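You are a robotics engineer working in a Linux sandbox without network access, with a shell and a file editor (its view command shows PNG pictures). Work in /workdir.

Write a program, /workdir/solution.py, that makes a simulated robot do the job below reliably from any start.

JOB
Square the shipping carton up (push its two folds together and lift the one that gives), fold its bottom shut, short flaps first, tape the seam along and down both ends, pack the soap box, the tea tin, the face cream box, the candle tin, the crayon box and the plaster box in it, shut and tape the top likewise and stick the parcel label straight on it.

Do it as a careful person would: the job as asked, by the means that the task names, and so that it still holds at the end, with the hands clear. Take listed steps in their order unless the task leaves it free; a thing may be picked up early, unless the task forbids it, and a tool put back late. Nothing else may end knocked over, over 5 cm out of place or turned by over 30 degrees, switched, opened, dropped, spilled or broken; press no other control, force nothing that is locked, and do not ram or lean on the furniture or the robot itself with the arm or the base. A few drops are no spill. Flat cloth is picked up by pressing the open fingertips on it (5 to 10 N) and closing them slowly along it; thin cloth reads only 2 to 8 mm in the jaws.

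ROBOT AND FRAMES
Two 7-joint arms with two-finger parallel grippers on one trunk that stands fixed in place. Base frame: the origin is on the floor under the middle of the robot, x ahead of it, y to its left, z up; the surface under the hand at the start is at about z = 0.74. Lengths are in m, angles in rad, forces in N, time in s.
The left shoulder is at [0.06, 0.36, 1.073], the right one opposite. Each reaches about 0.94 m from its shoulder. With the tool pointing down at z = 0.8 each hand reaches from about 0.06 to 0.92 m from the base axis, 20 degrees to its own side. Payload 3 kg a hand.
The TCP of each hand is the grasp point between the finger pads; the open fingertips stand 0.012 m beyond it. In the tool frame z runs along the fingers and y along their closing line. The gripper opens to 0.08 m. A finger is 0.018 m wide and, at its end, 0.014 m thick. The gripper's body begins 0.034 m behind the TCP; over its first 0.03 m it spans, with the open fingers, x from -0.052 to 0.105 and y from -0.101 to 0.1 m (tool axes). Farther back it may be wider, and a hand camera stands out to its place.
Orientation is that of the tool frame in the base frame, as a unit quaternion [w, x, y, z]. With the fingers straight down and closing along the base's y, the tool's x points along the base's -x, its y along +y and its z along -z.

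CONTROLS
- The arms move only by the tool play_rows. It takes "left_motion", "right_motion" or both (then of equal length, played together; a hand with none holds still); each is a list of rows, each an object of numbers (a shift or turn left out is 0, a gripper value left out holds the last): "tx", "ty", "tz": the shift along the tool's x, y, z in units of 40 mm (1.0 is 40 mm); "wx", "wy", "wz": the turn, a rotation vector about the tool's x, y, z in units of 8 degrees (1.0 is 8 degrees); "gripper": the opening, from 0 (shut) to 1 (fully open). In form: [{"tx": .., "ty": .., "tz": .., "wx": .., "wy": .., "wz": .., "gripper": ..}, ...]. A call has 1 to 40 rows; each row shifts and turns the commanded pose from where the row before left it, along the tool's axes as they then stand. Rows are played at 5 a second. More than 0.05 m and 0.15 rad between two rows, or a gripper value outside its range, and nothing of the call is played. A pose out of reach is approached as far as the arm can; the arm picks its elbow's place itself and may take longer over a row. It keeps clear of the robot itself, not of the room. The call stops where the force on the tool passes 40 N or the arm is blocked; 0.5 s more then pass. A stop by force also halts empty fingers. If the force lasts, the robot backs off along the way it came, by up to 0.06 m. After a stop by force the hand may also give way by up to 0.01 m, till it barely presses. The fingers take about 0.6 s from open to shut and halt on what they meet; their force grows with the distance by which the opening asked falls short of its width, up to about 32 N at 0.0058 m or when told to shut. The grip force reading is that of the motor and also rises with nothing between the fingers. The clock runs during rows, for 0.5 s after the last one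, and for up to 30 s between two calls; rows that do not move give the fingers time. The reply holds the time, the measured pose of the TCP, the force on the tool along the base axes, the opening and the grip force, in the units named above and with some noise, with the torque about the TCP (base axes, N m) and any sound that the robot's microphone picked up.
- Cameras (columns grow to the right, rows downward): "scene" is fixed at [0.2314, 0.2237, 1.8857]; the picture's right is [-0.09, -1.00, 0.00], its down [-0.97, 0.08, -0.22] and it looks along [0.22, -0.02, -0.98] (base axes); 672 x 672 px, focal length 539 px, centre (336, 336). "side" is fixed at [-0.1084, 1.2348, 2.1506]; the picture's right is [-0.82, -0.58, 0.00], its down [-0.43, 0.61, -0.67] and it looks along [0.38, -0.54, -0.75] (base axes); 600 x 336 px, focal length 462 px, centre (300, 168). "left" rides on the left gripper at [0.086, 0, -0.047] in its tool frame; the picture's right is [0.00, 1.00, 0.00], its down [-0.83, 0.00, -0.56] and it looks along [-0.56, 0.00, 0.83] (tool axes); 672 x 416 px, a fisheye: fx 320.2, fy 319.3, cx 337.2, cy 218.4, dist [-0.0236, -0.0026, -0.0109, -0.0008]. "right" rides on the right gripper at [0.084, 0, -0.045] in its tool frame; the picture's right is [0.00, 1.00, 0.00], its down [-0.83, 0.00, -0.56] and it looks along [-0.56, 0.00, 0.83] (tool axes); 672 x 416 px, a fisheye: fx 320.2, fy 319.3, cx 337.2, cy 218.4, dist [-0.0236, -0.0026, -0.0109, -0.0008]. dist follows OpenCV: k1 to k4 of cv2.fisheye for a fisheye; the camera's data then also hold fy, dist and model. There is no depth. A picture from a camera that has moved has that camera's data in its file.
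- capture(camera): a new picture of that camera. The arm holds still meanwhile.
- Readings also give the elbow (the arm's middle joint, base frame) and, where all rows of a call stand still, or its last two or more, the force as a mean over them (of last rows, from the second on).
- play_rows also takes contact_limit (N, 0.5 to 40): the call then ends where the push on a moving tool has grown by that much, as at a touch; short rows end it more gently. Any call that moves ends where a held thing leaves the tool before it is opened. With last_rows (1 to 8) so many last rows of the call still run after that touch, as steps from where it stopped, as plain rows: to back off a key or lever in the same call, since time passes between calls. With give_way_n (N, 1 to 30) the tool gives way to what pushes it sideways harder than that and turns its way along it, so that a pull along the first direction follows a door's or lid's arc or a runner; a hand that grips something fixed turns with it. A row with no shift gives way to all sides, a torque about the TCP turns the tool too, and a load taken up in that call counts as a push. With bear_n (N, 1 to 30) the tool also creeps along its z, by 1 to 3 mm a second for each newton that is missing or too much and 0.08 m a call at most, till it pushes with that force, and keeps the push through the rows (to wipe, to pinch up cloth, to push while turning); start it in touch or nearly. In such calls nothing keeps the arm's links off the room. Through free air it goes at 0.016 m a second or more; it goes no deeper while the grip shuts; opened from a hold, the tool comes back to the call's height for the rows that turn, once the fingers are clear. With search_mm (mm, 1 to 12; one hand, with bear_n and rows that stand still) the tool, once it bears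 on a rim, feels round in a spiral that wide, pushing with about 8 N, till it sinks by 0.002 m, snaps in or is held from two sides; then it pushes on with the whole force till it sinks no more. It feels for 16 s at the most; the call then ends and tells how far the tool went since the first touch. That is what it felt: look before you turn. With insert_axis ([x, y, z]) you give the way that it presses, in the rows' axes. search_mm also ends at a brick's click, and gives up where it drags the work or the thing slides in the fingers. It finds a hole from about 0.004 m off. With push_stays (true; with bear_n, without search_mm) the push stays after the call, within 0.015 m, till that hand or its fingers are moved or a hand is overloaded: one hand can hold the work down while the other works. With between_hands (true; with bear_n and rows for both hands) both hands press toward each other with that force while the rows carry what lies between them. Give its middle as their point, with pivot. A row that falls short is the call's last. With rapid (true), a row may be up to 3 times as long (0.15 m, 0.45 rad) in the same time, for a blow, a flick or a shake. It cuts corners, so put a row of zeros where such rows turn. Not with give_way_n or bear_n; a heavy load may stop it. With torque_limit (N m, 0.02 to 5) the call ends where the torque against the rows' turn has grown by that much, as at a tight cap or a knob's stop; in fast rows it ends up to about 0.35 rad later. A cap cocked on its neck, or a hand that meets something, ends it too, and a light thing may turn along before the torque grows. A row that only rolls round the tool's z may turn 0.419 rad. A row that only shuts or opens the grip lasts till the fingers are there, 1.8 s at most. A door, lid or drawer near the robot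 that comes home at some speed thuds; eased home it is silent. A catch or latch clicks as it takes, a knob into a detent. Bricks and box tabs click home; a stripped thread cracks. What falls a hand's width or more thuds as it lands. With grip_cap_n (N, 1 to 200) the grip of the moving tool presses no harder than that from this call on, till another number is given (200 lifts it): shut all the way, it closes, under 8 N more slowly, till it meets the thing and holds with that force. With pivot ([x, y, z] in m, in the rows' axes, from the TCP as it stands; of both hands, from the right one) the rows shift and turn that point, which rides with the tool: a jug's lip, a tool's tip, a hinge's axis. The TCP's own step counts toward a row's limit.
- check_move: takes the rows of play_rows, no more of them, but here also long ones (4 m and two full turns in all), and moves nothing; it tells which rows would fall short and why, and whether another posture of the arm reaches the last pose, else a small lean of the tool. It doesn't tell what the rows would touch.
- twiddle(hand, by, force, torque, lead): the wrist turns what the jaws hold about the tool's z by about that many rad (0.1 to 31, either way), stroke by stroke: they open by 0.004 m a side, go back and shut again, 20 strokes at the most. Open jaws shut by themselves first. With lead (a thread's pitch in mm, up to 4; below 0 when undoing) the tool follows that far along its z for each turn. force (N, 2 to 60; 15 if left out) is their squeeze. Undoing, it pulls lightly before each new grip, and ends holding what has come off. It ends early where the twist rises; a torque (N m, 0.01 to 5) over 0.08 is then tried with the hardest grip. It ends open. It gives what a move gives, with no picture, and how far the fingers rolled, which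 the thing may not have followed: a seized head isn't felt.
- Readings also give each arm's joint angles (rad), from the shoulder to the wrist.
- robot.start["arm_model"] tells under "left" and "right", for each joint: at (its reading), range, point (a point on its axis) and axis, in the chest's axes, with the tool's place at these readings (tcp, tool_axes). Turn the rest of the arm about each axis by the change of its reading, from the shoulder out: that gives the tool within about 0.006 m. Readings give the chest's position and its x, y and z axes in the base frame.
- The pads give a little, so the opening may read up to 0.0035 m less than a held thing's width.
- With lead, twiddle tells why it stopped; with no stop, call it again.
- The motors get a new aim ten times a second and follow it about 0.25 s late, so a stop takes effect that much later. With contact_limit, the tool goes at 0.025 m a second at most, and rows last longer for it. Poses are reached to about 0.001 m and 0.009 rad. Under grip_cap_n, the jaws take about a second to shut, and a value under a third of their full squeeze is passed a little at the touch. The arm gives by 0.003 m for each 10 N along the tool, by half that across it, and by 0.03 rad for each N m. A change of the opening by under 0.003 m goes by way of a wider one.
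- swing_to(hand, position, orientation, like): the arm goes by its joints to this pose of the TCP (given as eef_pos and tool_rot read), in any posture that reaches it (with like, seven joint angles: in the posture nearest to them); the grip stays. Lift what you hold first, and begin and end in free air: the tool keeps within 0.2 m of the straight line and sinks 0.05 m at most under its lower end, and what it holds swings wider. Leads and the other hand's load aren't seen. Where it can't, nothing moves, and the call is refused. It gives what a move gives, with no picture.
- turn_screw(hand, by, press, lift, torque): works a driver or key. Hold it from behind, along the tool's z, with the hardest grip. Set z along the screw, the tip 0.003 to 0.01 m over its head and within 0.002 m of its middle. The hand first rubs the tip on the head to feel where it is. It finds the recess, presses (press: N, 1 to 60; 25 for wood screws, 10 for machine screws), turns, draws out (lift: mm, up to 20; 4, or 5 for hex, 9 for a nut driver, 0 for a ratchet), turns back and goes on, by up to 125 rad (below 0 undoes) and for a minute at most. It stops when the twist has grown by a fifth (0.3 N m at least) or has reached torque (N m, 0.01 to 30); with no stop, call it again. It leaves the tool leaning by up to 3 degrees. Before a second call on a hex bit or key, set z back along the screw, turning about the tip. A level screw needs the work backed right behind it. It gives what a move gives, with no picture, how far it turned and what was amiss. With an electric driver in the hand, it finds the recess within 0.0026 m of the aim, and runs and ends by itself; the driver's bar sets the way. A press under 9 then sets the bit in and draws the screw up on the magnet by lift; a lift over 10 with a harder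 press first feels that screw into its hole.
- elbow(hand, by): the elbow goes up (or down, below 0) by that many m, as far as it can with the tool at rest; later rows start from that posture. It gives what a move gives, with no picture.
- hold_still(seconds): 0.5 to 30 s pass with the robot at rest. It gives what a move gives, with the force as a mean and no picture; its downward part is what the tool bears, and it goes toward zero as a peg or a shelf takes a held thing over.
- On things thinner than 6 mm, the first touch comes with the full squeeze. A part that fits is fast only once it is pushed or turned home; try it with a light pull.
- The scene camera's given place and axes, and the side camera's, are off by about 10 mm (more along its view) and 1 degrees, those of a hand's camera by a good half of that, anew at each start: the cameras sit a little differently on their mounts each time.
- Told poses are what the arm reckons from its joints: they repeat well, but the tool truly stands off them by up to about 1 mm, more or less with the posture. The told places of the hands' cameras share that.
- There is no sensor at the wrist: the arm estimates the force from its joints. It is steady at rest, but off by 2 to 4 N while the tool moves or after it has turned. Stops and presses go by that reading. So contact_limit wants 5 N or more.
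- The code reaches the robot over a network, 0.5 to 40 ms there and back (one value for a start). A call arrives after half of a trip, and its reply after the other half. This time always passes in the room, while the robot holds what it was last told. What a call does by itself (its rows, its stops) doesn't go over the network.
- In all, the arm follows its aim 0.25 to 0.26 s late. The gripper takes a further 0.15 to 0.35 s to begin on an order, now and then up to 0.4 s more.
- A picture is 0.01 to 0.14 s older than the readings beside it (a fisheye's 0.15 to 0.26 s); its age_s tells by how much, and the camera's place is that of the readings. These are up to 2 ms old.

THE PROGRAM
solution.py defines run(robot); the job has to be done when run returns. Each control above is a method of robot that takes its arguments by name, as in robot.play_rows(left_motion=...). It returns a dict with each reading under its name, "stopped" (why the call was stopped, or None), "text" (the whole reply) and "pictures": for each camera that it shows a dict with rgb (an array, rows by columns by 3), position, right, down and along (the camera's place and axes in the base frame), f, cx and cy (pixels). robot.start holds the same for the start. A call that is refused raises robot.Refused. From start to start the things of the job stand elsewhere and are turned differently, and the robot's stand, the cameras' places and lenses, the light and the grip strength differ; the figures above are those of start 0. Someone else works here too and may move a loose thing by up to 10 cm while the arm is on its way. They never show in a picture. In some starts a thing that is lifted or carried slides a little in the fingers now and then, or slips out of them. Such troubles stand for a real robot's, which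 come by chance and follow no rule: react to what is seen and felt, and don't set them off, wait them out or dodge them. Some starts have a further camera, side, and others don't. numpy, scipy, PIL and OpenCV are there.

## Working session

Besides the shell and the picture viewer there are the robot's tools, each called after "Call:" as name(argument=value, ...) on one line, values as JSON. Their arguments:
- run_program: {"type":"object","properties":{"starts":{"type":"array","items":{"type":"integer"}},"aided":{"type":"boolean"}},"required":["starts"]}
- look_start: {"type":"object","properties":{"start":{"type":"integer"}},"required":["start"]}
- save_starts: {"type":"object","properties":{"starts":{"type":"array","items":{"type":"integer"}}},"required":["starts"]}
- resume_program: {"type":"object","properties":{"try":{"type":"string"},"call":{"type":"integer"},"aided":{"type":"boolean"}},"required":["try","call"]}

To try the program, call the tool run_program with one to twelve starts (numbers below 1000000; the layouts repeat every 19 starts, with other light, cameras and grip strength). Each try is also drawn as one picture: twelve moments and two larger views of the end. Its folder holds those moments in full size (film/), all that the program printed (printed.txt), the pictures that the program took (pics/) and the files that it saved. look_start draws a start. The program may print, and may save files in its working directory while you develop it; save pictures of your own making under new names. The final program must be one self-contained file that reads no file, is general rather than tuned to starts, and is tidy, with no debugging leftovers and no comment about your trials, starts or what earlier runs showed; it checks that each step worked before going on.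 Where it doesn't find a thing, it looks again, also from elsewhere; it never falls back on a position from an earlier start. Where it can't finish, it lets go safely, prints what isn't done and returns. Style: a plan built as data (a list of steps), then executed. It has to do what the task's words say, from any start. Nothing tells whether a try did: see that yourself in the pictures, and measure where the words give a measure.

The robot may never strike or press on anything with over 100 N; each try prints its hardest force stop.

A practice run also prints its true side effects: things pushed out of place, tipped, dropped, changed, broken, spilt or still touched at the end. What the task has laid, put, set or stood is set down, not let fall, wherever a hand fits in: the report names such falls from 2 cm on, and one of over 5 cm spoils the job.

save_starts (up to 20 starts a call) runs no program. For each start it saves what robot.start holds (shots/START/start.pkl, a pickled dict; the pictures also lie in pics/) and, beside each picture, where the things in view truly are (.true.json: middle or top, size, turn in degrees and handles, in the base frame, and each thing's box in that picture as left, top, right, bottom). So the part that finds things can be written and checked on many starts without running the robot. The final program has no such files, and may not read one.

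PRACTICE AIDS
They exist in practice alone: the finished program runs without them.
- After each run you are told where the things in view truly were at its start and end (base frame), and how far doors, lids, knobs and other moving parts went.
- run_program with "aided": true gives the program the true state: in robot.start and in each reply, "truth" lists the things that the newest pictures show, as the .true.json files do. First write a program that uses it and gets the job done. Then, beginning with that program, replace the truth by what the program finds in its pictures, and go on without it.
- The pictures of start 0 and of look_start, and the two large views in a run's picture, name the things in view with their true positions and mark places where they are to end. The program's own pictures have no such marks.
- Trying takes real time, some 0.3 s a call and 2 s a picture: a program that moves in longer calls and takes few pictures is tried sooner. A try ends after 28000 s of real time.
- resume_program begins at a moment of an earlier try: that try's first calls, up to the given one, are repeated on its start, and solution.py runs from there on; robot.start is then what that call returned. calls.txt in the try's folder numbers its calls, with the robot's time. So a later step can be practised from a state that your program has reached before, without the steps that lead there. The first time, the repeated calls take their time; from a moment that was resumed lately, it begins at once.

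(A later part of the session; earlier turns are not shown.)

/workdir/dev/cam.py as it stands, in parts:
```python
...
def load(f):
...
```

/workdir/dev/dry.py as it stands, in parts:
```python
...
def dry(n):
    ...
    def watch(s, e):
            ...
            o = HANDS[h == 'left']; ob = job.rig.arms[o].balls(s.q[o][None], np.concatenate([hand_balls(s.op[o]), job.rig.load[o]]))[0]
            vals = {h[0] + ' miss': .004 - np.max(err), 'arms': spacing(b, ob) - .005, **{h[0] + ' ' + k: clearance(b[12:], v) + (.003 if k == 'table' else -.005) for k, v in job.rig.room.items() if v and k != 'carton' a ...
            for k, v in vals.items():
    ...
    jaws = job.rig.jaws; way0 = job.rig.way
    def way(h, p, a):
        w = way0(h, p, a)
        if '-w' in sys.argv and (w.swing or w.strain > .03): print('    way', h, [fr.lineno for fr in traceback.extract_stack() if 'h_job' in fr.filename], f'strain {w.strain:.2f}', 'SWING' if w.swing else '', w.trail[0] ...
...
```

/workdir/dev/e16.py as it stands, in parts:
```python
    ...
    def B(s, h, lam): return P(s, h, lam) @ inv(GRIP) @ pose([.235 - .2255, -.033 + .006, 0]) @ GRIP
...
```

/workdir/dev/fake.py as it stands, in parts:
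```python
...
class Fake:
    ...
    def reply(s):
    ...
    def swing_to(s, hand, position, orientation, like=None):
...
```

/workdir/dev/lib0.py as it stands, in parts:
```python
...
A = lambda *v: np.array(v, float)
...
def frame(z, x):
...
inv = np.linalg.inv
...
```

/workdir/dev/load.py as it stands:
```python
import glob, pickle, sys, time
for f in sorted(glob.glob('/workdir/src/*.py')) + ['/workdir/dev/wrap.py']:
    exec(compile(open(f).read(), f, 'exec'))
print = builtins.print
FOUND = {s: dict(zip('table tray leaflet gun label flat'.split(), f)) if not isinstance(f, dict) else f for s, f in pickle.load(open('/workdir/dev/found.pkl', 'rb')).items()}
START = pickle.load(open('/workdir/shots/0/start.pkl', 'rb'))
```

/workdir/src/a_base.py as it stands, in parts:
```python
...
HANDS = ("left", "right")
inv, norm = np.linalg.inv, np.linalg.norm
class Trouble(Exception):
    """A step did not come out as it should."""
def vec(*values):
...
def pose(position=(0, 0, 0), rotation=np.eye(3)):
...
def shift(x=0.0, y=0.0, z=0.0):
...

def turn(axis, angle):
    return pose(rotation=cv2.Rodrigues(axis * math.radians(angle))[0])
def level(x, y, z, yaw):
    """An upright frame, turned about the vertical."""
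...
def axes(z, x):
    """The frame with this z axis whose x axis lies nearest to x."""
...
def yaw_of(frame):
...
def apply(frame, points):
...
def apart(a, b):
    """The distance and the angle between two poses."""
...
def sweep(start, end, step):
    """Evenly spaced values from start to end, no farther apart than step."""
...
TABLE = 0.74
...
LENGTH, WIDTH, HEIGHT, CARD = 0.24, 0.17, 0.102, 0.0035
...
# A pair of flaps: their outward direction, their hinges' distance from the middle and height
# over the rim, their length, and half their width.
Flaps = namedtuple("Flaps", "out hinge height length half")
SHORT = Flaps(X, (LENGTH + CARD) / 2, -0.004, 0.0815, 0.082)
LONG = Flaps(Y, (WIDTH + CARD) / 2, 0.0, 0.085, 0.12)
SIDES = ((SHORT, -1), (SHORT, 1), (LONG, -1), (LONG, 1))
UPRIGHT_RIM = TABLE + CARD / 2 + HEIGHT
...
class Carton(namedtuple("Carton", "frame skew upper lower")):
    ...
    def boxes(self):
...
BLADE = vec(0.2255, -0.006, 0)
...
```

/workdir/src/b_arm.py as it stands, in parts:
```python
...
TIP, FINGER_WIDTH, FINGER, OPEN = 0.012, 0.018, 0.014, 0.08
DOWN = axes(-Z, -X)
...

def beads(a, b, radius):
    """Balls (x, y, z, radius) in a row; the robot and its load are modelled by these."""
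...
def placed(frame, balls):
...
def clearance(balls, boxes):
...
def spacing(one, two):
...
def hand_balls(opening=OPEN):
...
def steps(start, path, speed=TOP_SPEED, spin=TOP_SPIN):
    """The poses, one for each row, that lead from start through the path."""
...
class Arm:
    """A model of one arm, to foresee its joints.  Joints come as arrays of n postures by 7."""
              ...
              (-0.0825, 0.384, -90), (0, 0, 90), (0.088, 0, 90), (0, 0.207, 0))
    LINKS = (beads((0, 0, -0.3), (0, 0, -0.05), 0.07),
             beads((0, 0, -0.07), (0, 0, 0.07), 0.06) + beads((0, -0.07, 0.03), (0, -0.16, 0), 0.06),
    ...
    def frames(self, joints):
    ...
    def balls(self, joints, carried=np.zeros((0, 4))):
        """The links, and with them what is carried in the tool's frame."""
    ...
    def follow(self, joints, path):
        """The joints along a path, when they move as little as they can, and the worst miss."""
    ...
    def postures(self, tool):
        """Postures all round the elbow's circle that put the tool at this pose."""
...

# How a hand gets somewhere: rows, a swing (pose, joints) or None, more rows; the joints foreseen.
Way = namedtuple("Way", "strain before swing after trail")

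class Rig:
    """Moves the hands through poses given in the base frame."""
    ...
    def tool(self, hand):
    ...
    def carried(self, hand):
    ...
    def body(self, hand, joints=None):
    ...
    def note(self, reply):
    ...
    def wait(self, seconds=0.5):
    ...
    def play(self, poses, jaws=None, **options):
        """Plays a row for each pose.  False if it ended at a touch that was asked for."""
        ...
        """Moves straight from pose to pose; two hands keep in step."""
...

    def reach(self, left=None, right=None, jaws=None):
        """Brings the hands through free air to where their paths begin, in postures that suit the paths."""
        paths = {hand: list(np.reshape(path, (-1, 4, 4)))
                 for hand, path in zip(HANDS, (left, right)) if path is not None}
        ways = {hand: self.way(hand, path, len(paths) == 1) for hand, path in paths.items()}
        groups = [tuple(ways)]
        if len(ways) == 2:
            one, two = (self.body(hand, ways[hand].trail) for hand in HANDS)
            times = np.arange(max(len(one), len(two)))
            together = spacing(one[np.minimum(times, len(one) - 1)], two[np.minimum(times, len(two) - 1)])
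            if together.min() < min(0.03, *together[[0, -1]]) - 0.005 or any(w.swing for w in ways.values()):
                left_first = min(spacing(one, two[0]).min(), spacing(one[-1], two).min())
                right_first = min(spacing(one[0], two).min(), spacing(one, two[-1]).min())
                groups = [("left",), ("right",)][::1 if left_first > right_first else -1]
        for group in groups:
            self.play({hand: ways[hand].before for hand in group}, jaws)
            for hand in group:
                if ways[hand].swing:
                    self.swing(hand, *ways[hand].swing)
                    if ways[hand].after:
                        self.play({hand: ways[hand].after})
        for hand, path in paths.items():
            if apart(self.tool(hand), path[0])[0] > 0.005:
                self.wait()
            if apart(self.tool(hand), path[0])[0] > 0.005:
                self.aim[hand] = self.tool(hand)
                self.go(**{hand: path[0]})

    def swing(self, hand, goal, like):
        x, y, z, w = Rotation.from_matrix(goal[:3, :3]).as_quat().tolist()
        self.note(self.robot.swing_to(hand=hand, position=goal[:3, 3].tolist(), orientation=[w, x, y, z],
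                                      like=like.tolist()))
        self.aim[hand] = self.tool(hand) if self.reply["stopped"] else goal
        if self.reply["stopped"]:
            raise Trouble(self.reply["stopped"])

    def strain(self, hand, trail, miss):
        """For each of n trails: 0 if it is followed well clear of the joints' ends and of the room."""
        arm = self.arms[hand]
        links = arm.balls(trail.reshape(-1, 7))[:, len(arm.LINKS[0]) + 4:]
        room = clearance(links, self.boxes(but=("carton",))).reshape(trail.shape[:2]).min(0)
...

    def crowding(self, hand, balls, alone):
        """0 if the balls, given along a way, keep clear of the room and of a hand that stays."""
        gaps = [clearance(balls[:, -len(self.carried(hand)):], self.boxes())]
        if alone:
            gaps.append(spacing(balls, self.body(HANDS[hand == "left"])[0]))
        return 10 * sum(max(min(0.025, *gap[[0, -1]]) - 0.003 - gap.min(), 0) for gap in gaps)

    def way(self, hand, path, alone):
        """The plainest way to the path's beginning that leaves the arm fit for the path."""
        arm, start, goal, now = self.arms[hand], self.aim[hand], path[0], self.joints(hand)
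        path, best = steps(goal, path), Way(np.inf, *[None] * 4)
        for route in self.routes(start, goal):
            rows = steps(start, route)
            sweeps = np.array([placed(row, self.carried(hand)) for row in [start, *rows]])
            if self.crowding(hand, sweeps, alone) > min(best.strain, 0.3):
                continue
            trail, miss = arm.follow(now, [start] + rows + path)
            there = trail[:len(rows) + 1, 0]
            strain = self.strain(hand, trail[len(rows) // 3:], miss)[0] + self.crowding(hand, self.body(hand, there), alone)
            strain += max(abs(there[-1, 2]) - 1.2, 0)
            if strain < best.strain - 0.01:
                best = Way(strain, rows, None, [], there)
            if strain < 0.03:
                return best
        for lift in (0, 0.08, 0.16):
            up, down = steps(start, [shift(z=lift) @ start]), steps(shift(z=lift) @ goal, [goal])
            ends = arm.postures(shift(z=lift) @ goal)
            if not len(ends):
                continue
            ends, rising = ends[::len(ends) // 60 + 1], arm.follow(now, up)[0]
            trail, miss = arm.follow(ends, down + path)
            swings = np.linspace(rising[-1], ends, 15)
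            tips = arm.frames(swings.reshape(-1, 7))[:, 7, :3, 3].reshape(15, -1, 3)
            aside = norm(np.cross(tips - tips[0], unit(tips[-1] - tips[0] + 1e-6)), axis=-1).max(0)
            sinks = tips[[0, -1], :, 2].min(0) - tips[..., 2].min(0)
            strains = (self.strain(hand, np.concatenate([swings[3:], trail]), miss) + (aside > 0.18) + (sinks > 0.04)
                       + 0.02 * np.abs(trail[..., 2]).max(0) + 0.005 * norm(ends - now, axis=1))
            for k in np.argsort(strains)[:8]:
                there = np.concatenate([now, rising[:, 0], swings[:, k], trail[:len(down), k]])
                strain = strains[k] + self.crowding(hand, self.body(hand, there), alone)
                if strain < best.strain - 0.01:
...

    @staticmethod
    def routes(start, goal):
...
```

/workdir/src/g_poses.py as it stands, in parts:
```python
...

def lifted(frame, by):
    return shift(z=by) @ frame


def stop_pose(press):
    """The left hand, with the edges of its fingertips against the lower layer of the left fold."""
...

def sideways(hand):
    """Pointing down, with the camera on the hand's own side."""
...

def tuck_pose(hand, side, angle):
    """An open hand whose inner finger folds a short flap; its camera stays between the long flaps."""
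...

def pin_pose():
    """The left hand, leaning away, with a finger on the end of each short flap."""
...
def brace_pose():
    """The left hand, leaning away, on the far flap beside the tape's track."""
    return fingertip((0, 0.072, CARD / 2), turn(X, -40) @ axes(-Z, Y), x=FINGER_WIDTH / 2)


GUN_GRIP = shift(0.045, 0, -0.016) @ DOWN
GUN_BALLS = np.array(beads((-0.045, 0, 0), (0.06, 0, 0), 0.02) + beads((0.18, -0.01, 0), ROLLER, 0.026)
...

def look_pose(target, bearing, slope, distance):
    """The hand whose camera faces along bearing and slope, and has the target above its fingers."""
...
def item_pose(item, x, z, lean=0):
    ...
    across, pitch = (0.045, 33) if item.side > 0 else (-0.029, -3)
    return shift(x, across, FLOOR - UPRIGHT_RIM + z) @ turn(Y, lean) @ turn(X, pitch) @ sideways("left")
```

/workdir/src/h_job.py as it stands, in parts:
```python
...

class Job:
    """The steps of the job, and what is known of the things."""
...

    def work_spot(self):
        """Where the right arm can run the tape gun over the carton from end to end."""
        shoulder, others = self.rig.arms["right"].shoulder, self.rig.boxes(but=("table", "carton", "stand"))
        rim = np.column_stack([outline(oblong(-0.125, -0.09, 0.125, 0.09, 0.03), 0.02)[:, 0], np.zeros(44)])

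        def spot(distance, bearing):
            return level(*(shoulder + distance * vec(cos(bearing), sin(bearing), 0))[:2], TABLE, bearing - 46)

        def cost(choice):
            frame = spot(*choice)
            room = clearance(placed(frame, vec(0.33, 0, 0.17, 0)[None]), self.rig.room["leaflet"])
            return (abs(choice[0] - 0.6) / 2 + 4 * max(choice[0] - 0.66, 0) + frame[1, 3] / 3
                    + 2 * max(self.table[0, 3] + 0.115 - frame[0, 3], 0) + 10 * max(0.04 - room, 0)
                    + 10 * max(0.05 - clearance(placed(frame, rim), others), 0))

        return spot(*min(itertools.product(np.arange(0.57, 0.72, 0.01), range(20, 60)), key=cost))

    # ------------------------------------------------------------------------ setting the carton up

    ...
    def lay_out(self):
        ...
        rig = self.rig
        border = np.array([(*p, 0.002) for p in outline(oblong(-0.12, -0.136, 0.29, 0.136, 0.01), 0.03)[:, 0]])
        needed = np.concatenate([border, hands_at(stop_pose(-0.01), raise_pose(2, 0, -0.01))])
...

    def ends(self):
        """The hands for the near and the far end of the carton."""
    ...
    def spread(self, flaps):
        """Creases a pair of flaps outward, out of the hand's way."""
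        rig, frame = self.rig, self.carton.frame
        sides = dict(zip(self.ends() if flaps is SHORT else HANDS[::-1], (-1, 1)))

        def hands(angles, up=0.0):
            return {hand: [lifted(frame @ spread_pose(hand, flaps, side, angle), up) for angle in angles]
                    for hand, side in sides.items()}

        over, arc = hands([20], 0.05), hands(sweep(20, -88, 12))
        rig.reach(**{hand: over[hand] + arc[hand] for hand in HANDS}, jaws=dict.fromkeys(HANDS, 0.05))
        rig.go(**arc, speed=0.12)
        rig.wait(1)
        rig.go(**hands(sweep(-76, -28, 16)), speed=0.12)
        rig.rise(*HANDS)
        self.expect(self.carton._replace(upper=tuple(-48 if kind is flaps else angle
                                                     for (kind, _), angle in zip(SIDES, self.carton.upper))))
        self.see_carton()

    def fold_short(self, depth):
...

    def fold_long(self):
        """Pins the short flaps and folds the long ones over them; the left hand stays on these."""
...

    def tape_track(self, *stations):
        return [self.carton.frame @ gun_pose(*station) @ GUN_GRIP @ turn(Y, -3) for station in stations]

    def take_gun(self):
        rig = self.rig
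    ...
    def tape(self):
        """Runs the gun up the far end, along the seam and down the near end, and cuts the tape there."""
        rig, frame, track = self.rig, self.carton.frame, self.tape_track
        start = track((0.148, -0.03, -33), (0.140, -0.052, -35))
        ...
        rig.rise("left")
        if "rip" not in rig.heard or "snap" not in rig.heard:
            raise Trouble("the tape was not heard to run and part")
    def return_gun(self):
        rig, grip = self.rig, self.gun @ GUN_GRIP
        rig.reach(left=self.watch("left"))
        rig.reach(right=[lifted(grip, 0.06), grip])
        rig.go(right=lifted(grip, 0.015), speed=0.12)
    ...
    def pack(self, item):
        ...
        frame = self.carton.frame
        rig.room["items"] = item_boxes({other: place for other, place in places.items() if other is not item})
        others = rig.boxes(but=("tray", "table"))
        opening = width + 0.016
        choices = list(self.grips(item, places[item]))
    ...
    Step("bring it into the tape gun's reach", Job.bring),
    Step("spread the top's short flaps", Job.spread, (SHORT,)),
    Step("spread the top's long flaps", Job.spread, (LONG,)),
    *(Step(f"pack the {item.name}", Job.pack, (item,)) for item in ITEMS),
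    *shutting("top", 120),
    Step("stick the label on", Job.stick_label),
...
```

```bash
cd /workdir; python3 - <<'EOF'
s=open('src/g_poses.py').read()
a=s.index('def tuck_pose'); b=s.index('def pin_pose')
s=s[:a]+'''def bend_pose(hand, flaps, side, angle, inward):
    """An open hand whose inner finger folds a flap inward, or draws it outward.

    At a short flap it stands off the middle, so that its camera stays between the long flaps.
    """
    if inward:
        point = nudge_point(flaps, side, angle, np.interp(angle, (0, 60, 90, 135), (0.058, 0.04, 0.032, 0.04)))
        point += side * flaps.out * np.interp(angle, (85, 100), (FINGER, 0))
    else:
        point = flap_point(flaps, side, angle, 0.055, -CARD / 2)
    point += side * flaps.out * OPEN / 2
    return fingertip(point, sideways(hand), x=0.026) if flaps is SHORT else fingertip(point, DOWN)


'''+s[b:]
s=s.replace("GUN_GRIP = shift(0.045,","GUN_GRIP = shift(0.04,")
s=s.replace('''def look_pose''','''def gun_track(*stations):
    """The right hand's poses for these poses of the gun, which hangs a little askew in it."""
    return np.array([gun_pose(*station) @ GUN_GRIP @ turn(Y, -3) for station in stations])


# The tape catches only with the gun leaning back, and is cut by leaning the blade into it.
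TAPE_APPROACH = gun_track((0.148, 0.04, -22), (0.145, -0.02, -30), (0.141, -0.052, -35))
TAPE_CLIMB = gun_track((0.129, -0.052, -35), (0.129, -0.01, -32), (0.127, 0.005, -30), (0.122, 0.009, -28))
TAPE_FAR_HALF = gun_track((0.10, 0.009, -25), (0.02, 0.009, -25))
TAPE_NEAR_HALF = gun_track(*((0.02 - 0.138 * k, 0.009, 75 * k - 25) for k in sweep(0.08, 1, 0.08)))
TAPE_DESCENT = gun_track((-0.126, 0.007, 52), (-0.131, 0, 53), (-0.131, -0.07, 53))
TAPE_CUT = gun_track(*((-0.120, -0.047, lean, BLADE) for lean in (47, 41, 35)))
TAPE_LEAVE = gun_track((-0.145, -0.04, 35, BLADE), (-0.15, 0.06, 25, BLADE))
TAPE_TRACK = np.concatenate([TAPE_APPROACH, TAPE_CLIMB, TAPE_FAR_HALF, TAPE_NEAR_HALF,
                             TAPE_DESCENT, TAPE_CUT, TAPE_LEAVE])


def look_pose''')
open('src/g_poses.py','w').write(s)

s=open('src/h_job.py').read()
a=s.index('    def work_spot'); b=s.index('    # ------------------------------------------------------------------------ setting')
s=s[:a]+'''    def work_spot(self):
        """Where the right arm can run the tape gun over the carton from end to end."""
        shoulder, others = self.rig.arms["right"].shoulder, self.rig.boxes(but=("table", "carton", "stand"))
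        walls = border_balls(oblong(-0.125, -0.09, 0.125, 0.09, 0.015))
        hand = hands_at(*lifted(TAPE_TRACK[:6], UPRIGHT_RIM - TABLE))

        def cost(spot):
            return (abs(norm(spot[:2, 3] - shoulder[:2]) - 0.635) + abs(spot[1, 3] - 0.06) / 3
                    + 2 * max(self.table[0, 3] + 0.115 - spot[0, 3], 0)
                    + 10 * max(0.02 - clearance(placed(spot, hand), self.rig.room["leaflet"]), 0)
                    + 10 * max(0.045 - clearance(placed(spot, walls), others), 0))

        return min((level(*shoulder[:2], TABLE, bearing) @ shift(distance) @ turn(Z, -47)
                    for distance in (0.62, 0.635, 0.65) for bearing in range(22, 64)), key=cost)

'''+s[b:]
s=s.replace('''class Job:''','''def border_balls(corners):
    return np.pad(outline(corners, 0.025)[:, 0], ((0, 0), (0, 1)))


class Job:''')
s=s.replace("np.array([(*p, 0.002) for p in outline(oblong(-0.12, -0.136, 0.29, 0.136, 0.01), 0.03)[:, 0]])","border_balls(oblong(-0.122, -0.138, 0.292, 0.138, 0.01))")
a=s.index('    def ends'); b=s.index('    def fold_long')
s=s[:a]+'''    def bend(self, flaps, angle):
        """Creases a pair of flaps to this angle, from which they spring about half way back."""
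        rig, carton, inward, paths = self.rig, self.carton, angle > 0, {}
        far_hand = "right" if flaps is SHORT and apply(carton.frame, 0.2 * X)[1] < 0.03 else "left"
        upper = list(carton.upper)
        for hand in HANDS:
            side = 1 if hand == far_hand else -1
            k = SIDES.index((flaps, side))
            arc = [carton.frame @ bend_pose(hand, flaps, side, a, inward)
                   for a in np.linspace(upper[k], angle, abs(angle) // 12 + 4)]
            beside = pose(carton.frame[:3, :3] @ flaps.out * side * (0.016 if inward else -0.012)) @ arc[0]
            back = arc[:len(arc) // 2 - 2:-1][::2]
            paths[hand] = [lifted(beside, 0.045), beside, *arc], [*back, lifted(back[-1], 0.08)]
            upper[k] = (upper[k] + angle) / 2
        rig.reach(**{hand: there for hand, (there, _) in paths.items()}, jaws=dict.fromkeys(HANDS, OPEN))
        rig.go(**{hand: there[1:] for hand, (there, _) in paths.items()}, speed=0.12)
        rig.wait(1)
        rig.go(**{hand: back[1:] for hand, (_, back) in paths.items()}, speed=0.15)
        self.expect(carton._replace(upper=upper))
        self.see_carton()

    def fold_short(self, angle):
        self.bend(SHORT, angle)
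        if min(self.carton.upper[:2]) < 45:
            raise Trouble("a short flap is still open")

'''+s[b:]
a=s.index('    def tape_track'); b=s.index('    def take_gun')
s=s[:a]+s[b:]
a=s.index('        rig, frame, track ='); b=s.index('        if "rip" not in')
s=s[:a]+'''        rig, frame = self.rig, self.carton.frame
        rig.reach(right=frame @ TAPE_TRACK)
        rig.go(right=frame @ TAPE_APPROACH, speed=0.1)
        rig.heard.clear()
        rig.go(right=frame @ TAPE_CLIMB, speed=0.04)
        rig.go(right=frame @ TAPE_FAR_HALF, speed=0.07)
        brace = frame @ brace_pose()
        rig.rise("left", by=0.03, speed=0.1)
        rig.go(left=frame @ shift(-0.04, 0.1, 0.06) @ hold_pose(90))
        rig.reach(left=[lifted(brace, 0.03), brace], jaws={"left": OPEN})
        rig.go(left=lifted(brace, -0.004), speed=0.06)
        rig.go(right=frame @ TAPE_NEAR_HALF, speed=0.15)
        rig.go(right=frame @ TAPE_DESCENT, speed=0.05)
        rig.go(right=frame @ TAPE_CUT, speed=0.06, spin=18)
        rig.go(right=frame @ TAPE_LEAVE, speed=0.15)
        rig.go(left=frame @ shift(0, 0.06, 0.08) @ brace_pose())
'''+s[b:]
s=s.replace('''        rig.reach(left=self.watch("left"))
''','')
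s=s.replace('''Job.spread, (SHORT,))''','Job.bend, (SHORT, -24))').replace('''Job.spread, (LONG,))''','Job.bend, (LONG, -60))')
s=s.replace('''    *shutting("top"''','''    Step("set the top's long flaps upright", Job.bend, (LONG, 5)),
    *shutting("top"''')
s=s.replace("opening = width + 0.016","opening = width + 0.014")
open('src/h_job.py','w').write(s)

s=open('src/b_arm.py').read()
a=s.index('# How a hand gets somewhere'); b=s.index('class Rig')
s=s[:a]+'''# How a hand gets somewhere: rows, swings to postures, more rows; the joints foreseen on the way
# and at each pose of the work that follows.
Way = namedtuple("Way", "strain before swings after trail work")


'''+s[b:]
a=s.index('    def reach'); b=s.index('    def strain')
s=s[:a]+'''    def reach(self, left=None, right=None, jaws=None):
        """Brings the hands through free air to where their paths begin, in postures that suit the paths."""
        paths = {hand: list(np.reshape(path, (-1, 4, 4)))
                 for hand, path in zip(HANDS, (left, right)) if path is not None}
        ways = {}
        for hand in [*paths, *paths][:2 * len(paths) - 1]:
            if hand not in ways or ways[other(hand)].strain > 0.1:
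                work = ways[other(hand)].work if ways else None if len(paths) == 2 else self.joints(other(hand))
                ways[hand] = self.way(hand, paths[hand], len(paths) == 1, work)
        groups = [tuple(ways)]
        if len(ways) == 2:
            one, two = (self.body(hand, ways[hand].trail) for hand in HANDS)
            times = np.arange(max(len(one), len(two)))
            together = spacing(one[np.minimum(times, len(one) - 1)], two[np.minimum(times, len(two) - 1)])
            if together.min() < min(0.03, *together[[0, -1]]) - 0.005 or any(w.swings for w in ways.values()):
                left_first = min(spacing(one, two[0]).min(), spacing(one[-1], two).min())
                right_first = min(spacing(one[0], two).min(), spacing(one, two[-1]).min())
                groups = [("left",), ("right",)][::1 if left_first > right_first else -1]
        for hand, way in ways.items():
            if way.strain > 0.6:
                raise Trouble(f"the {hand} arm finds no clear way")
        for group in groups:
            if any(ways[hand].before for hand in group):
                self.play({hand: ways[hand].before for hand in group}, jaws)
            for hand in group:
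                for posture in ways[hand].swings:
                    self.swing(hand, posture)
                if ways[hand].after:
                    self.play({hand: ways[hand].after}, jaws)
        for hand, path in paths.items():
            if apart(self.tool(hand), path[0])[0] > 0.005:
                self.wait()
            if apart(self.tool(hand), path[0])[0] > 0.005:
                self.aim[hand] = self.tool(hand)
                self.go(**{hand: path[0]})

    def swing(self, hand, posture, splits=2):
        """Goes to a posture by the joints, in parts if it is too far for one swing."""
        goal = self.arms[hand].frames(posture[None])[0, 7]
        x, y, z, w = Rotation.from_matrix(goal[:3, :3]).as_quat().tolist()
        try:
            self.note(self.robot.swing_to(hand=hand, position=goal[:3, 3].tolist(), orientation=[w, x, y, z],
                                          like=posture.tolist()))
        except self.robot.Refused as refusal:
            if not splits:
                raise Trouble(str(refusal)) from refusal
            self.swing(hand, (self.joints(hand)[0] + posture) / 2, splits - 1)
            self.swing(hand, posture, splits - 1)
        self.aim[hand] = self.tool(hand) if self.reply["stopped"] else goal
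        if self.reply["stopped"]:
            raise Trouble(self.reply["stopped"])

'''+s[b:]
a=s.index('    def crowding'); b=s.index('    @staticmethod')
s=s[:a]+'''    def crowding(self, hand, balls, alone):
        """0 if the balls, given along a way, keep clear of the room and of a hand that stays."""
        gaps = [clearance(balls[:, -len(self.carried(hand)):], self.boxes())]
        if alone:
            gaps.append(spacing(balls, self.body(other(hand))[0]))
        return 10 * sum(max(min(0.025, *gap[[0, -1]]) - 0.003 - gap.min(), 0) for gap in gaps)

    def jostling(self, hand, work, other_work):
        """0 if, at work, each arm's links keep clear of the other arm and its hand."""
        if other_work is None:
            return 0
        times = np.arange(max(len(work), len(other_work)))
        one, two = (self.body(h, joints)[np.minimum(times, len(joints) - 1)]
                    for h, joints in ((hand, work), (other(hand), other_work)))
        links = len(self.arms[hand].shape)
        gap = spacing(one[:, :links], two).min()
        if len(other_work) > 1:
            gap = min(gap, spacing(one, two[:, :links]).min())
        return min(10 * max(0.02 - gap, 0), 0.4)

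    def way(self, hand, path, alone, other_work):
        """The plainest way to the path's beginning that leaves the arm fit for the path."""
        arm, start, goal, now = self.arms[hand], self.aim[hand], path[0], self.joints(hand)
        marks = np.cumsum([len(steps(a, [b])) for a, b in zip([goal, *path], path)])
        marks, path, best = marks - marks[-1] - 1, steps(goal, path), Way(np.inf, *[None] * 5)
        for route in self.routes(start, goal):
            rows = steps(start, route)
            sweeps = np.array([placed(row, self.carried(hand)) for row in [start, *rows]])
            if self.crowding(hand, sweeps, alone) > min(best.strain, 0.3):
                continue
            trail, miss = arm.follow(now, [start] + rows + path)
            there, work = trail[:len(rows) + 1, 0], trail[marks, 0]
            strain = (self.strain(hand, trail[len(rows) // 3:], miss)[0] + max(abs(there[-1, 2]) - 1.2, 0)
                      + self.crowding(hand, self.body(hand, there), alone) + self.jostling(hand, work, other_work))
            if strain < best.strain - 0.01:
                best = Way(strain, rows, [], [], there, work)
            if strain < 0.03:
                return best
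        for lift, tidy in itertools.product((0, 0.08, 0.16), (0, 0.6)):
            up, down = steps(start, [lifted(start, lift)]), steps(lifted(goal, lift), [goal])
            ends = arm.postures(lifted(goal, lift))
            if best.strain < 0.1 or not len(ends):
                continue
            ends, rising = ends[::len(ends) // 60 + 1], arm.follow(now, up)[0]
            trail, miss = arm.follow(ends, down + path)
            middles = (rising[-1] + ends) / 2
            middles[:, 1:6] += tidy * (Arm.EASY - middles[:, 1:6])
            swings = np.concatenate([np.linspace(rising[-1], middles, 8), np.linspace(middles, ends, 8)[1:]])
            strains = (self.strain(hand, np.concatenate([swings[3:], trail]), miss) + 0.03 + tidy / 30
                       + 0.02 * np.abs(trail[..., 2]).max(0) + 0.005 * norm(ends - now, axis=1))
            for k in np.argsort(strains)[:20]:
                if strains[k] < best.strain - 0.01:
                    there = np.concatenate([now, rising[:, 0], swings[:, k], trail[:len(down), k]])
                    strain = (strains[k] + self.crowding(hand, self.body(hand, there), alone)
                              + self.jostling(hand, trail[marks, k], other_work))
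                    if strain < best.strain - 0.01:
                        best = Way(strain, up if lift else [], [middles[k], ends[k]][not tidy:], down, there, trail[marks, k])
        if best.work is None:
            raise Trouble(f"the {hand} arm does not reach")
        return best

'''+s[b:]
s=s.replace('''    LINKS = (''','''    EASY = vec(-0.5, 0, 2.2, 0, 1.2)
    LINKS = (''')
s=s.replace('''def beads(''','''def other(hand):
    return HANDS[hand == "left"]


def beads(''')
open('src/b_arm.py','w').write(s)
s=open('src/g_poses.py').read()
s=s.replace('''def lifted(frame, by):
    return shift(z=by) @ frame


''','')
open('src/g_poses.py','w').write(s)
s=open('src/a_base.py').read()
s=s.replace('''def turn(axis''','''def lifted(frame, by):
    return shift(z=by) @ frame


def turn(axis''')
open('src/a_base.py','w').write(s)
s=open('src/h_job.py').read()
s=s.replace("{other: place for other, place in places.items() if other is not item}","{each: place for each, place in places.items() if each is not item}")
open('src/h_job.py','w').write(s)
s=open('dev/dry.py').read()
s=s.replace("def way(h, p, a):\n        w = way0(h, p, a)","def way(h, *a):\n        w = way0(h, *a)").replace("w.swing ","w.swings ").replace("(.003 if k == 'table' else -.005)","(.003 if k == 'table' else 0 if k == 'items' else -.005)")
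open('dev/dry.py','w').write(s)
EOF
cat > dev/dryall <<'EOF'
#!/bin/bash
export OMP_NUM_THREADS=1; cd /workdir; A=(); B=(); k=0
for s in "$@"; do if [ $((k%2)) = 0 ]; then A+=($s); else B+=($s); fi; k=$((k+1)); done
python3 dev/dry.py ${A[@]} > /tmp/w/o1 2>&1 & python3 dev/dry.py ${B[@]} > /tmp/w/o2 2>&1; wait; cat /tmp/w/o1 /tmp/w/o2 | cut -c1-200
EOF
chmod +x dev/dryall; dev/dryall 0 1 2 3 4 6 7 8 9 10 12 17 18
```

```text
Traceback (most recent call last):
  File "/workdir/dev/dry.py", line 50, in <module>
    for n in [int(a) for a in sys.argv[1:] if a[0] != '-']: job = dry(n)
                                                                  ~~~^^^
  File "/workdir/dev/dry.py", line 42, in dry
    try: step.action(job, *step.arguments); msg = ''
         ~~~~~~~~~~~^^^^^^^^^^^^^^^^^^^^^^
  File "/workdir/src/h_job.py", line 223, in bend
    k = SIDES.index((flaps, side))
ValueError: The truth value of an array with more than one element is ambiguous. Use a.any() or a.all()
1 5 fold the bottom's short flaps t=11 swings=0 cpu=0.2 {'arms': (-0.007, 'r5-4', 238, 233)}  (0.3483,0.2059,0.9280,16.0)
1 8 tape the bottom t=16 swings=0 cpu=0.6 {'l miss': (-0.029, '', 292)} TROUBLE an arm fell short of its aim @[292] (0.3483,0.2059,0.9280,16.0)
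1 total t=155 swings=2 calls=80 edge 0.25 work (0.6488,-0.1220,0.7400,-25.0)
3 5 fold the bottom's short flaps t=0 swings=0 cpu=1.4  TROUBLE the right arm finds no clear way @[238, 230] (0.5670,0.0222,0.9280,-10.0)
3 total t=77 swings=0 calls=46 edge 0.45 work (0.5670,0.0222,0.7400,-10.0)
Traceback (most recent call last):
  File "/workdir/dev/dry.py", line 50, in <module>
    for n in [int(a) for a in sys.argv[1:] if a[0] != '-']: job = dry(n)
                                                                  ~~~^^^
  File "/workdir/dev/dry.py", line 42, in dry
    try: step.action(job, *step.arguments); msg = ''
         ~~~~~~~~~~~^^^^^^^^^^^^^^^^^^^^^^
  File "/workdir/src/h_job.py", line 223, in bend
    k = SIDES.index((flaps, side))
ValueError: The truth value of an array with more than one element is ambiguous. Use a.any() or a.all()
```

```bash
cd /workdir; cat > /tmp/w/t3.py <<'EOF'
exec(open('/workdir/dev/load.py').read())
sys.path.insert(0,'/workdir/dev'); import kin
lf=leaflet_boxes(level(.32,0,.745,0))
for T in lifted(TAPE_TRACK[:7],UPRIGHT_RIM):
    b=placed(T,hand_balls(.022)); d=lf[0].distance(b[:,:3])-b[:,3]; print(d.min().round(4),b[d.argmin()], clearance(placed(T@inv(GUN_GRIP),GUN_BALLS),lf).round(3))
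L=pickle.load(open('/workdir/dev/layouts.pkl','rb'))
for n,f in FOUND.items():
    e=L[n].get('carton leaflet')
    if e: print(n,(inv(f['leaflet'])@np.r_[e['centre'],1]).round(3),e['size'],e['yaw'],yaw_of(f['leaflet']))
for n in range(19):
    g,e=L[n].get('blue tape gun'),L[n].get('label feeder'); l=L[n].get('parcel label')
    if g and e: G=level(*g['handles'][0],g['yaw']); print(n,apply(inv(G)@level(*e['centre'],e['yaw']),(-.06,-.059,0)).round(3),l and apply(inv(G)@level(*l['centre'],l['yaw']),(-.038,-.057,0)).round(3))
print(open('/workdir/dev/kin.py').read().split('def hand')[1][:900])
EOF
python3 /tmp/w/t3.py
```

```text
0.0632 [ 0.3228 -0.0639  1.028   0.031 ] 0.092
0.0194 [ 0.3381 -0.0639  0.9423  0.031 ] 0.059
-0.0027 [ 0.3437 -0.0639  0.893   0.031 ] 0.043
0.0086 [ 0.3317 -0.0639  0.893   0.031 ] 0.054
0.0318 [ 0.3261 -0.0639  0.9454  0.031 ] 0.074
0.0449 [ 0.3201 -0.0639  0.9673  0.031 ] 0.084
0.0572 [ 0.3109 -0.0639  0.9779  0.031 ] 0.094
0 [0.098 0.001 0.128 1.   ] [0.42, 0.193, 0.265] -102.0 -12.0
1 [ 0.098 -0.     0.128  1.   ] [0.42, 0.193, 0.265] -88.0 2.0
8 [ 0.096 -0.001  0.128  1.   ] [0.42, 0.193, 0.265] -94.0 -4.0
0 [ 0.08  -0.07   0.008] [ 0.05  -0.084  0.046]
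1 [ 0.085 -0.078  0.008] [ 0.058 -0.096  0.046]
2 [ 0.074 -0.089  0.008] [ 0.053 -0.114  0.046]
3 [ 0.043 -0.104  0.008] [ 0.02  -0.126  0.046]
4 [ 0.113 -0.099  0.008] [ 0.095 -0.126  0.046]
6 [ 0.095 -0.078  0.008] [ 0.071 -0.1    0.046]
7 [ 0.14  -0.091  0.008] [ 0.111 -0.107  0.046]
8 [ 0.095 -0.089  0.008] [ 0.072 -0.112  0.046]
9 [ 0.108 -0.091  0.008] [ 0.087 -0.115  0.046]
10 [ 0.065 -0.08   0.008] [ 0.041 -0.102  0.046]
11 [ 0.101 -0.092  0.008] [ 0.073 -0.108  0.046]
12 [ 0.142 -0.077  0.008] [ 0.118 -0.099  0.046]
17 [ 0.073 -0.121  0.008] [ 0.053 -0.146  0.046]
18 [ 0.078 -0.147  0.008] [ 0.055 -0.169  0.046]
(T,op):
    B=[box('body',(-.02,-.101,-.034),(.02,.101,-.06)),box('body',(-.026,-.101,-.048),(.026,.101,-.07)),box('body',(-.031,-.101,-.06),(.031,.101,-.103)),box('block',(-.052,-.016,-.045),(-.02,.016,-.085)),
       box('cam',(-.012,)*3,(.012,)*3,pose((.089,0,-.057),ry(-34))),box('stalk',(-.032,-.004,-.004),(.032,.004,.004),pose((.052,0,-.082),ry(-25)))]
    for s in (-1,1):
        B+=[box('tip',(-.009,s*op/2,-.008),(.009,s*(op/2+.014),.012)),box('finger',(-.01,s*(op/2+.01),-.016),(.01,s*(op/2+.02),-.008)),box('finger',(-.0105,s*(op/2+.008),-.034),(.0105,s*(op/2+.026),-.016))]
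    return [(n,T@M,s) for n,M,s in B]
_P={}
def pts(b,step=.005):
    k=tuple(np.round(b[2],4))
    if k not in _P:
        ax=[np.linspace(-s,s,int(2*s/step)+2) for s in b[2]];G=np.stack(np.meshgrid(*ax,indexing='ij'),-1).reshape(-1,3)
        _P[k]=G[(np.abs(np.abs(G)-b[2])<1e-9).sum(1)>=2]
    return _P[k]@b
```

```bash
cd /workdir; python3 - <<'EOF'
s=open('src/g_poses.py').read()
a=s.index('def sideways'); b=s.index('def pin_pose')
s=s[:a]+'''def bend_pose(hand, flaps, side, angle, inward):
    """An open hand whose inner finger folds a flap inward, or draws it outward.

    At a short flap it leans to its own side, and turns its camera clear of the long flap there.
    """
    own = 1 if hand == "left" else -1
    facing = turn(X, -18 * own) @ turn(Z, -8 * own * side) @ axes(-Z, own * Y) if flaps is SHORT else DOWN
    if inward:
        point = nudge_point(flaps, side, angle, np.interp(angle, (0, 60, 90, 135), (0.058, 0.04, 0.032, 0.036)))
        finger = OPEN / 2 + np.interp(angle, (85, 100), (FINGER, 0))
    else:
        point, finger = flap_point(flaps, side, angle, 0.055, -CARD / 2), OPEN / 2
    return fingertip(point, facing, y=-side * math.copysign(finger, facing[:3, 1] @ flaps.out))


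'''+s[b:]
s=s.replace('sideways("left")','axes(-Z, Y)').replace("(0.145, -0.02, -30), (0.141, -0.052, -35))","(0.143, -0.03, -28), (0.138, -0.048, -33))").replace("gun_track((0.129, -0.052, -35),","gun_track((0.129, -0.048, -34),")
open('src/g_poses.py','w').write(s)
s=open('src/a_base.py').read()
s=s.replace('"out hinge height length half")','"out hinge height length half first")').replace("0.0815, 0.082)","0.0815, 0.082, 0)").replace("0.085, 0.12)","0.085, 0.12, 2)").replace("their length, and half their width.","their length, half their width, and the place of the first of them in SIDES.")
open('src/a_base.py','w').write(s)
s=open('src/h_job.py').read()
s=s.replace("k = SIDES.index((flaps, side))","k = flaps.first + (side > 0)")
s=s.replace("10 * max(0.02 - clearance(placed(spot, hand), self.rig.room[\"leaflet\"]), 0)","10 * max(0.01 - clearance(placed(spot, hand), self.rig.room[\"leaflet\"]), 0)").replace("TAPE_TRACK[:6]","TAPE_TRACK[:12]")
s=s.replace('''        rig.go(left=frame @ shift(-0.04, 0.1, 0.06) @ hold_pose(90))
''','')
s=s.replace("range(22, 64)","range(28, 62)")
open('src/h_job.py','w').write(s)
EOF
dev/dryall 0 1 2 3 4 6 7 8 9 10 12 17 18
```

```text
0 total t=533 swings=12 calls=298 edge 0.25 work (0.3967,0.1784,0.7400,11.0)
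2 total t=510 swings=11 calls=293 edge 0.4 work (0.5616,0.0044,0.7400,-11.0)
4 total t=501 swings=8 calls=287 edge 0.45 work (0.5671,0.0221,0.7400,-10.0)
7 total t=528 swings=18 calls=304 edge 0.35 work (0.4155,0.1480,0.7400,8.0)
9 total t=534 swings=14 calls=302 edge 0.3 work (0.3870,0.1843,0.7400,12.0)
12 total t=497 swings=8 calls=289 edge 0.4 work (0.5090,0.0890,0.7400,-2.0)
18 total t=538 swings=16 calls=306 edge 0.26 work (0.3870,0.1842,0.7400,12.0)
1 21 fold the top's short flaps t=16 swings=1 cpu=0.6 {'l stand': (-0.03, 3, 238, 235, 57)}  (0.3679,0.1955,0.8455,14.0)
1 22 fold the top's long flaps t=18 swings=2 cpu=1.7 {'l stand': (-0.03, 3, 250), 'l miss': (-0.062, '', 259)} TROUBLE an arm fell short of its aim @[259] (0.3679,0.1955,0.8455,14.0)
1 total t=442 swings=18 calls=255 edge 0.25 work (0.3679,0.1955,0.7400,14.0)
3 total t=515 swings=11 calls=295 edge 0.45 work (0.5670,0.0222,0.7400,-10.0)
6 total t=524 swings=15 calls=299 edge 0.3 work (0.4242,0.1602,0.7400,8.0)
8 total t=526 swings=20 calls=306 edge 0.35 work (0.4422,0.1470,0.7400,6.0)
10 7 take the tape gun t=10 swings=1 cpu=0.5 {'r feeder': (-0.006, 7, 276)}  (0.4504,0.1218,0.9280,4.0)
10 9 put the tape gun back t=11 swings=0 cpu=0.1 {'r feeder': (-0.005, 7, 307)}  (0.4504,0.1218,0.9280,4.0)
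10 23 take the tape gun t=10 swings=1 cpu=0.4 {'r feeder': (-0.006, 7, 276)}  (0.4504,0.1218,0.8455,4.0)
10 24 tape the top t=33 swings=2 cpu=1.0 {'r leaflet': (-0.003, 7, 286)}  (0.4504,0.1218,0.8455,4.0)
10 25 put the tape gun back t=11 swings=0 cpu=0.1 {'r feeder': (-0.005, 7, 307)}  (0.4504,0.1218,0.8455,4.0)
10 total t=519 swings=15 calls=298 edge 0.35 work (0.4504,0.1218,0.7400,4.0)
17 2 square the carton up t=35 swings=1 cpu=3.8 {'l tray': (-0.003, 7, 132)}  (0.5510,0.0925,0.8285,-90.0)
17 total t=503 swings=7 calls=286 edge 0.45 work (0.5670,0.0223,0.7400,-10.0)
```

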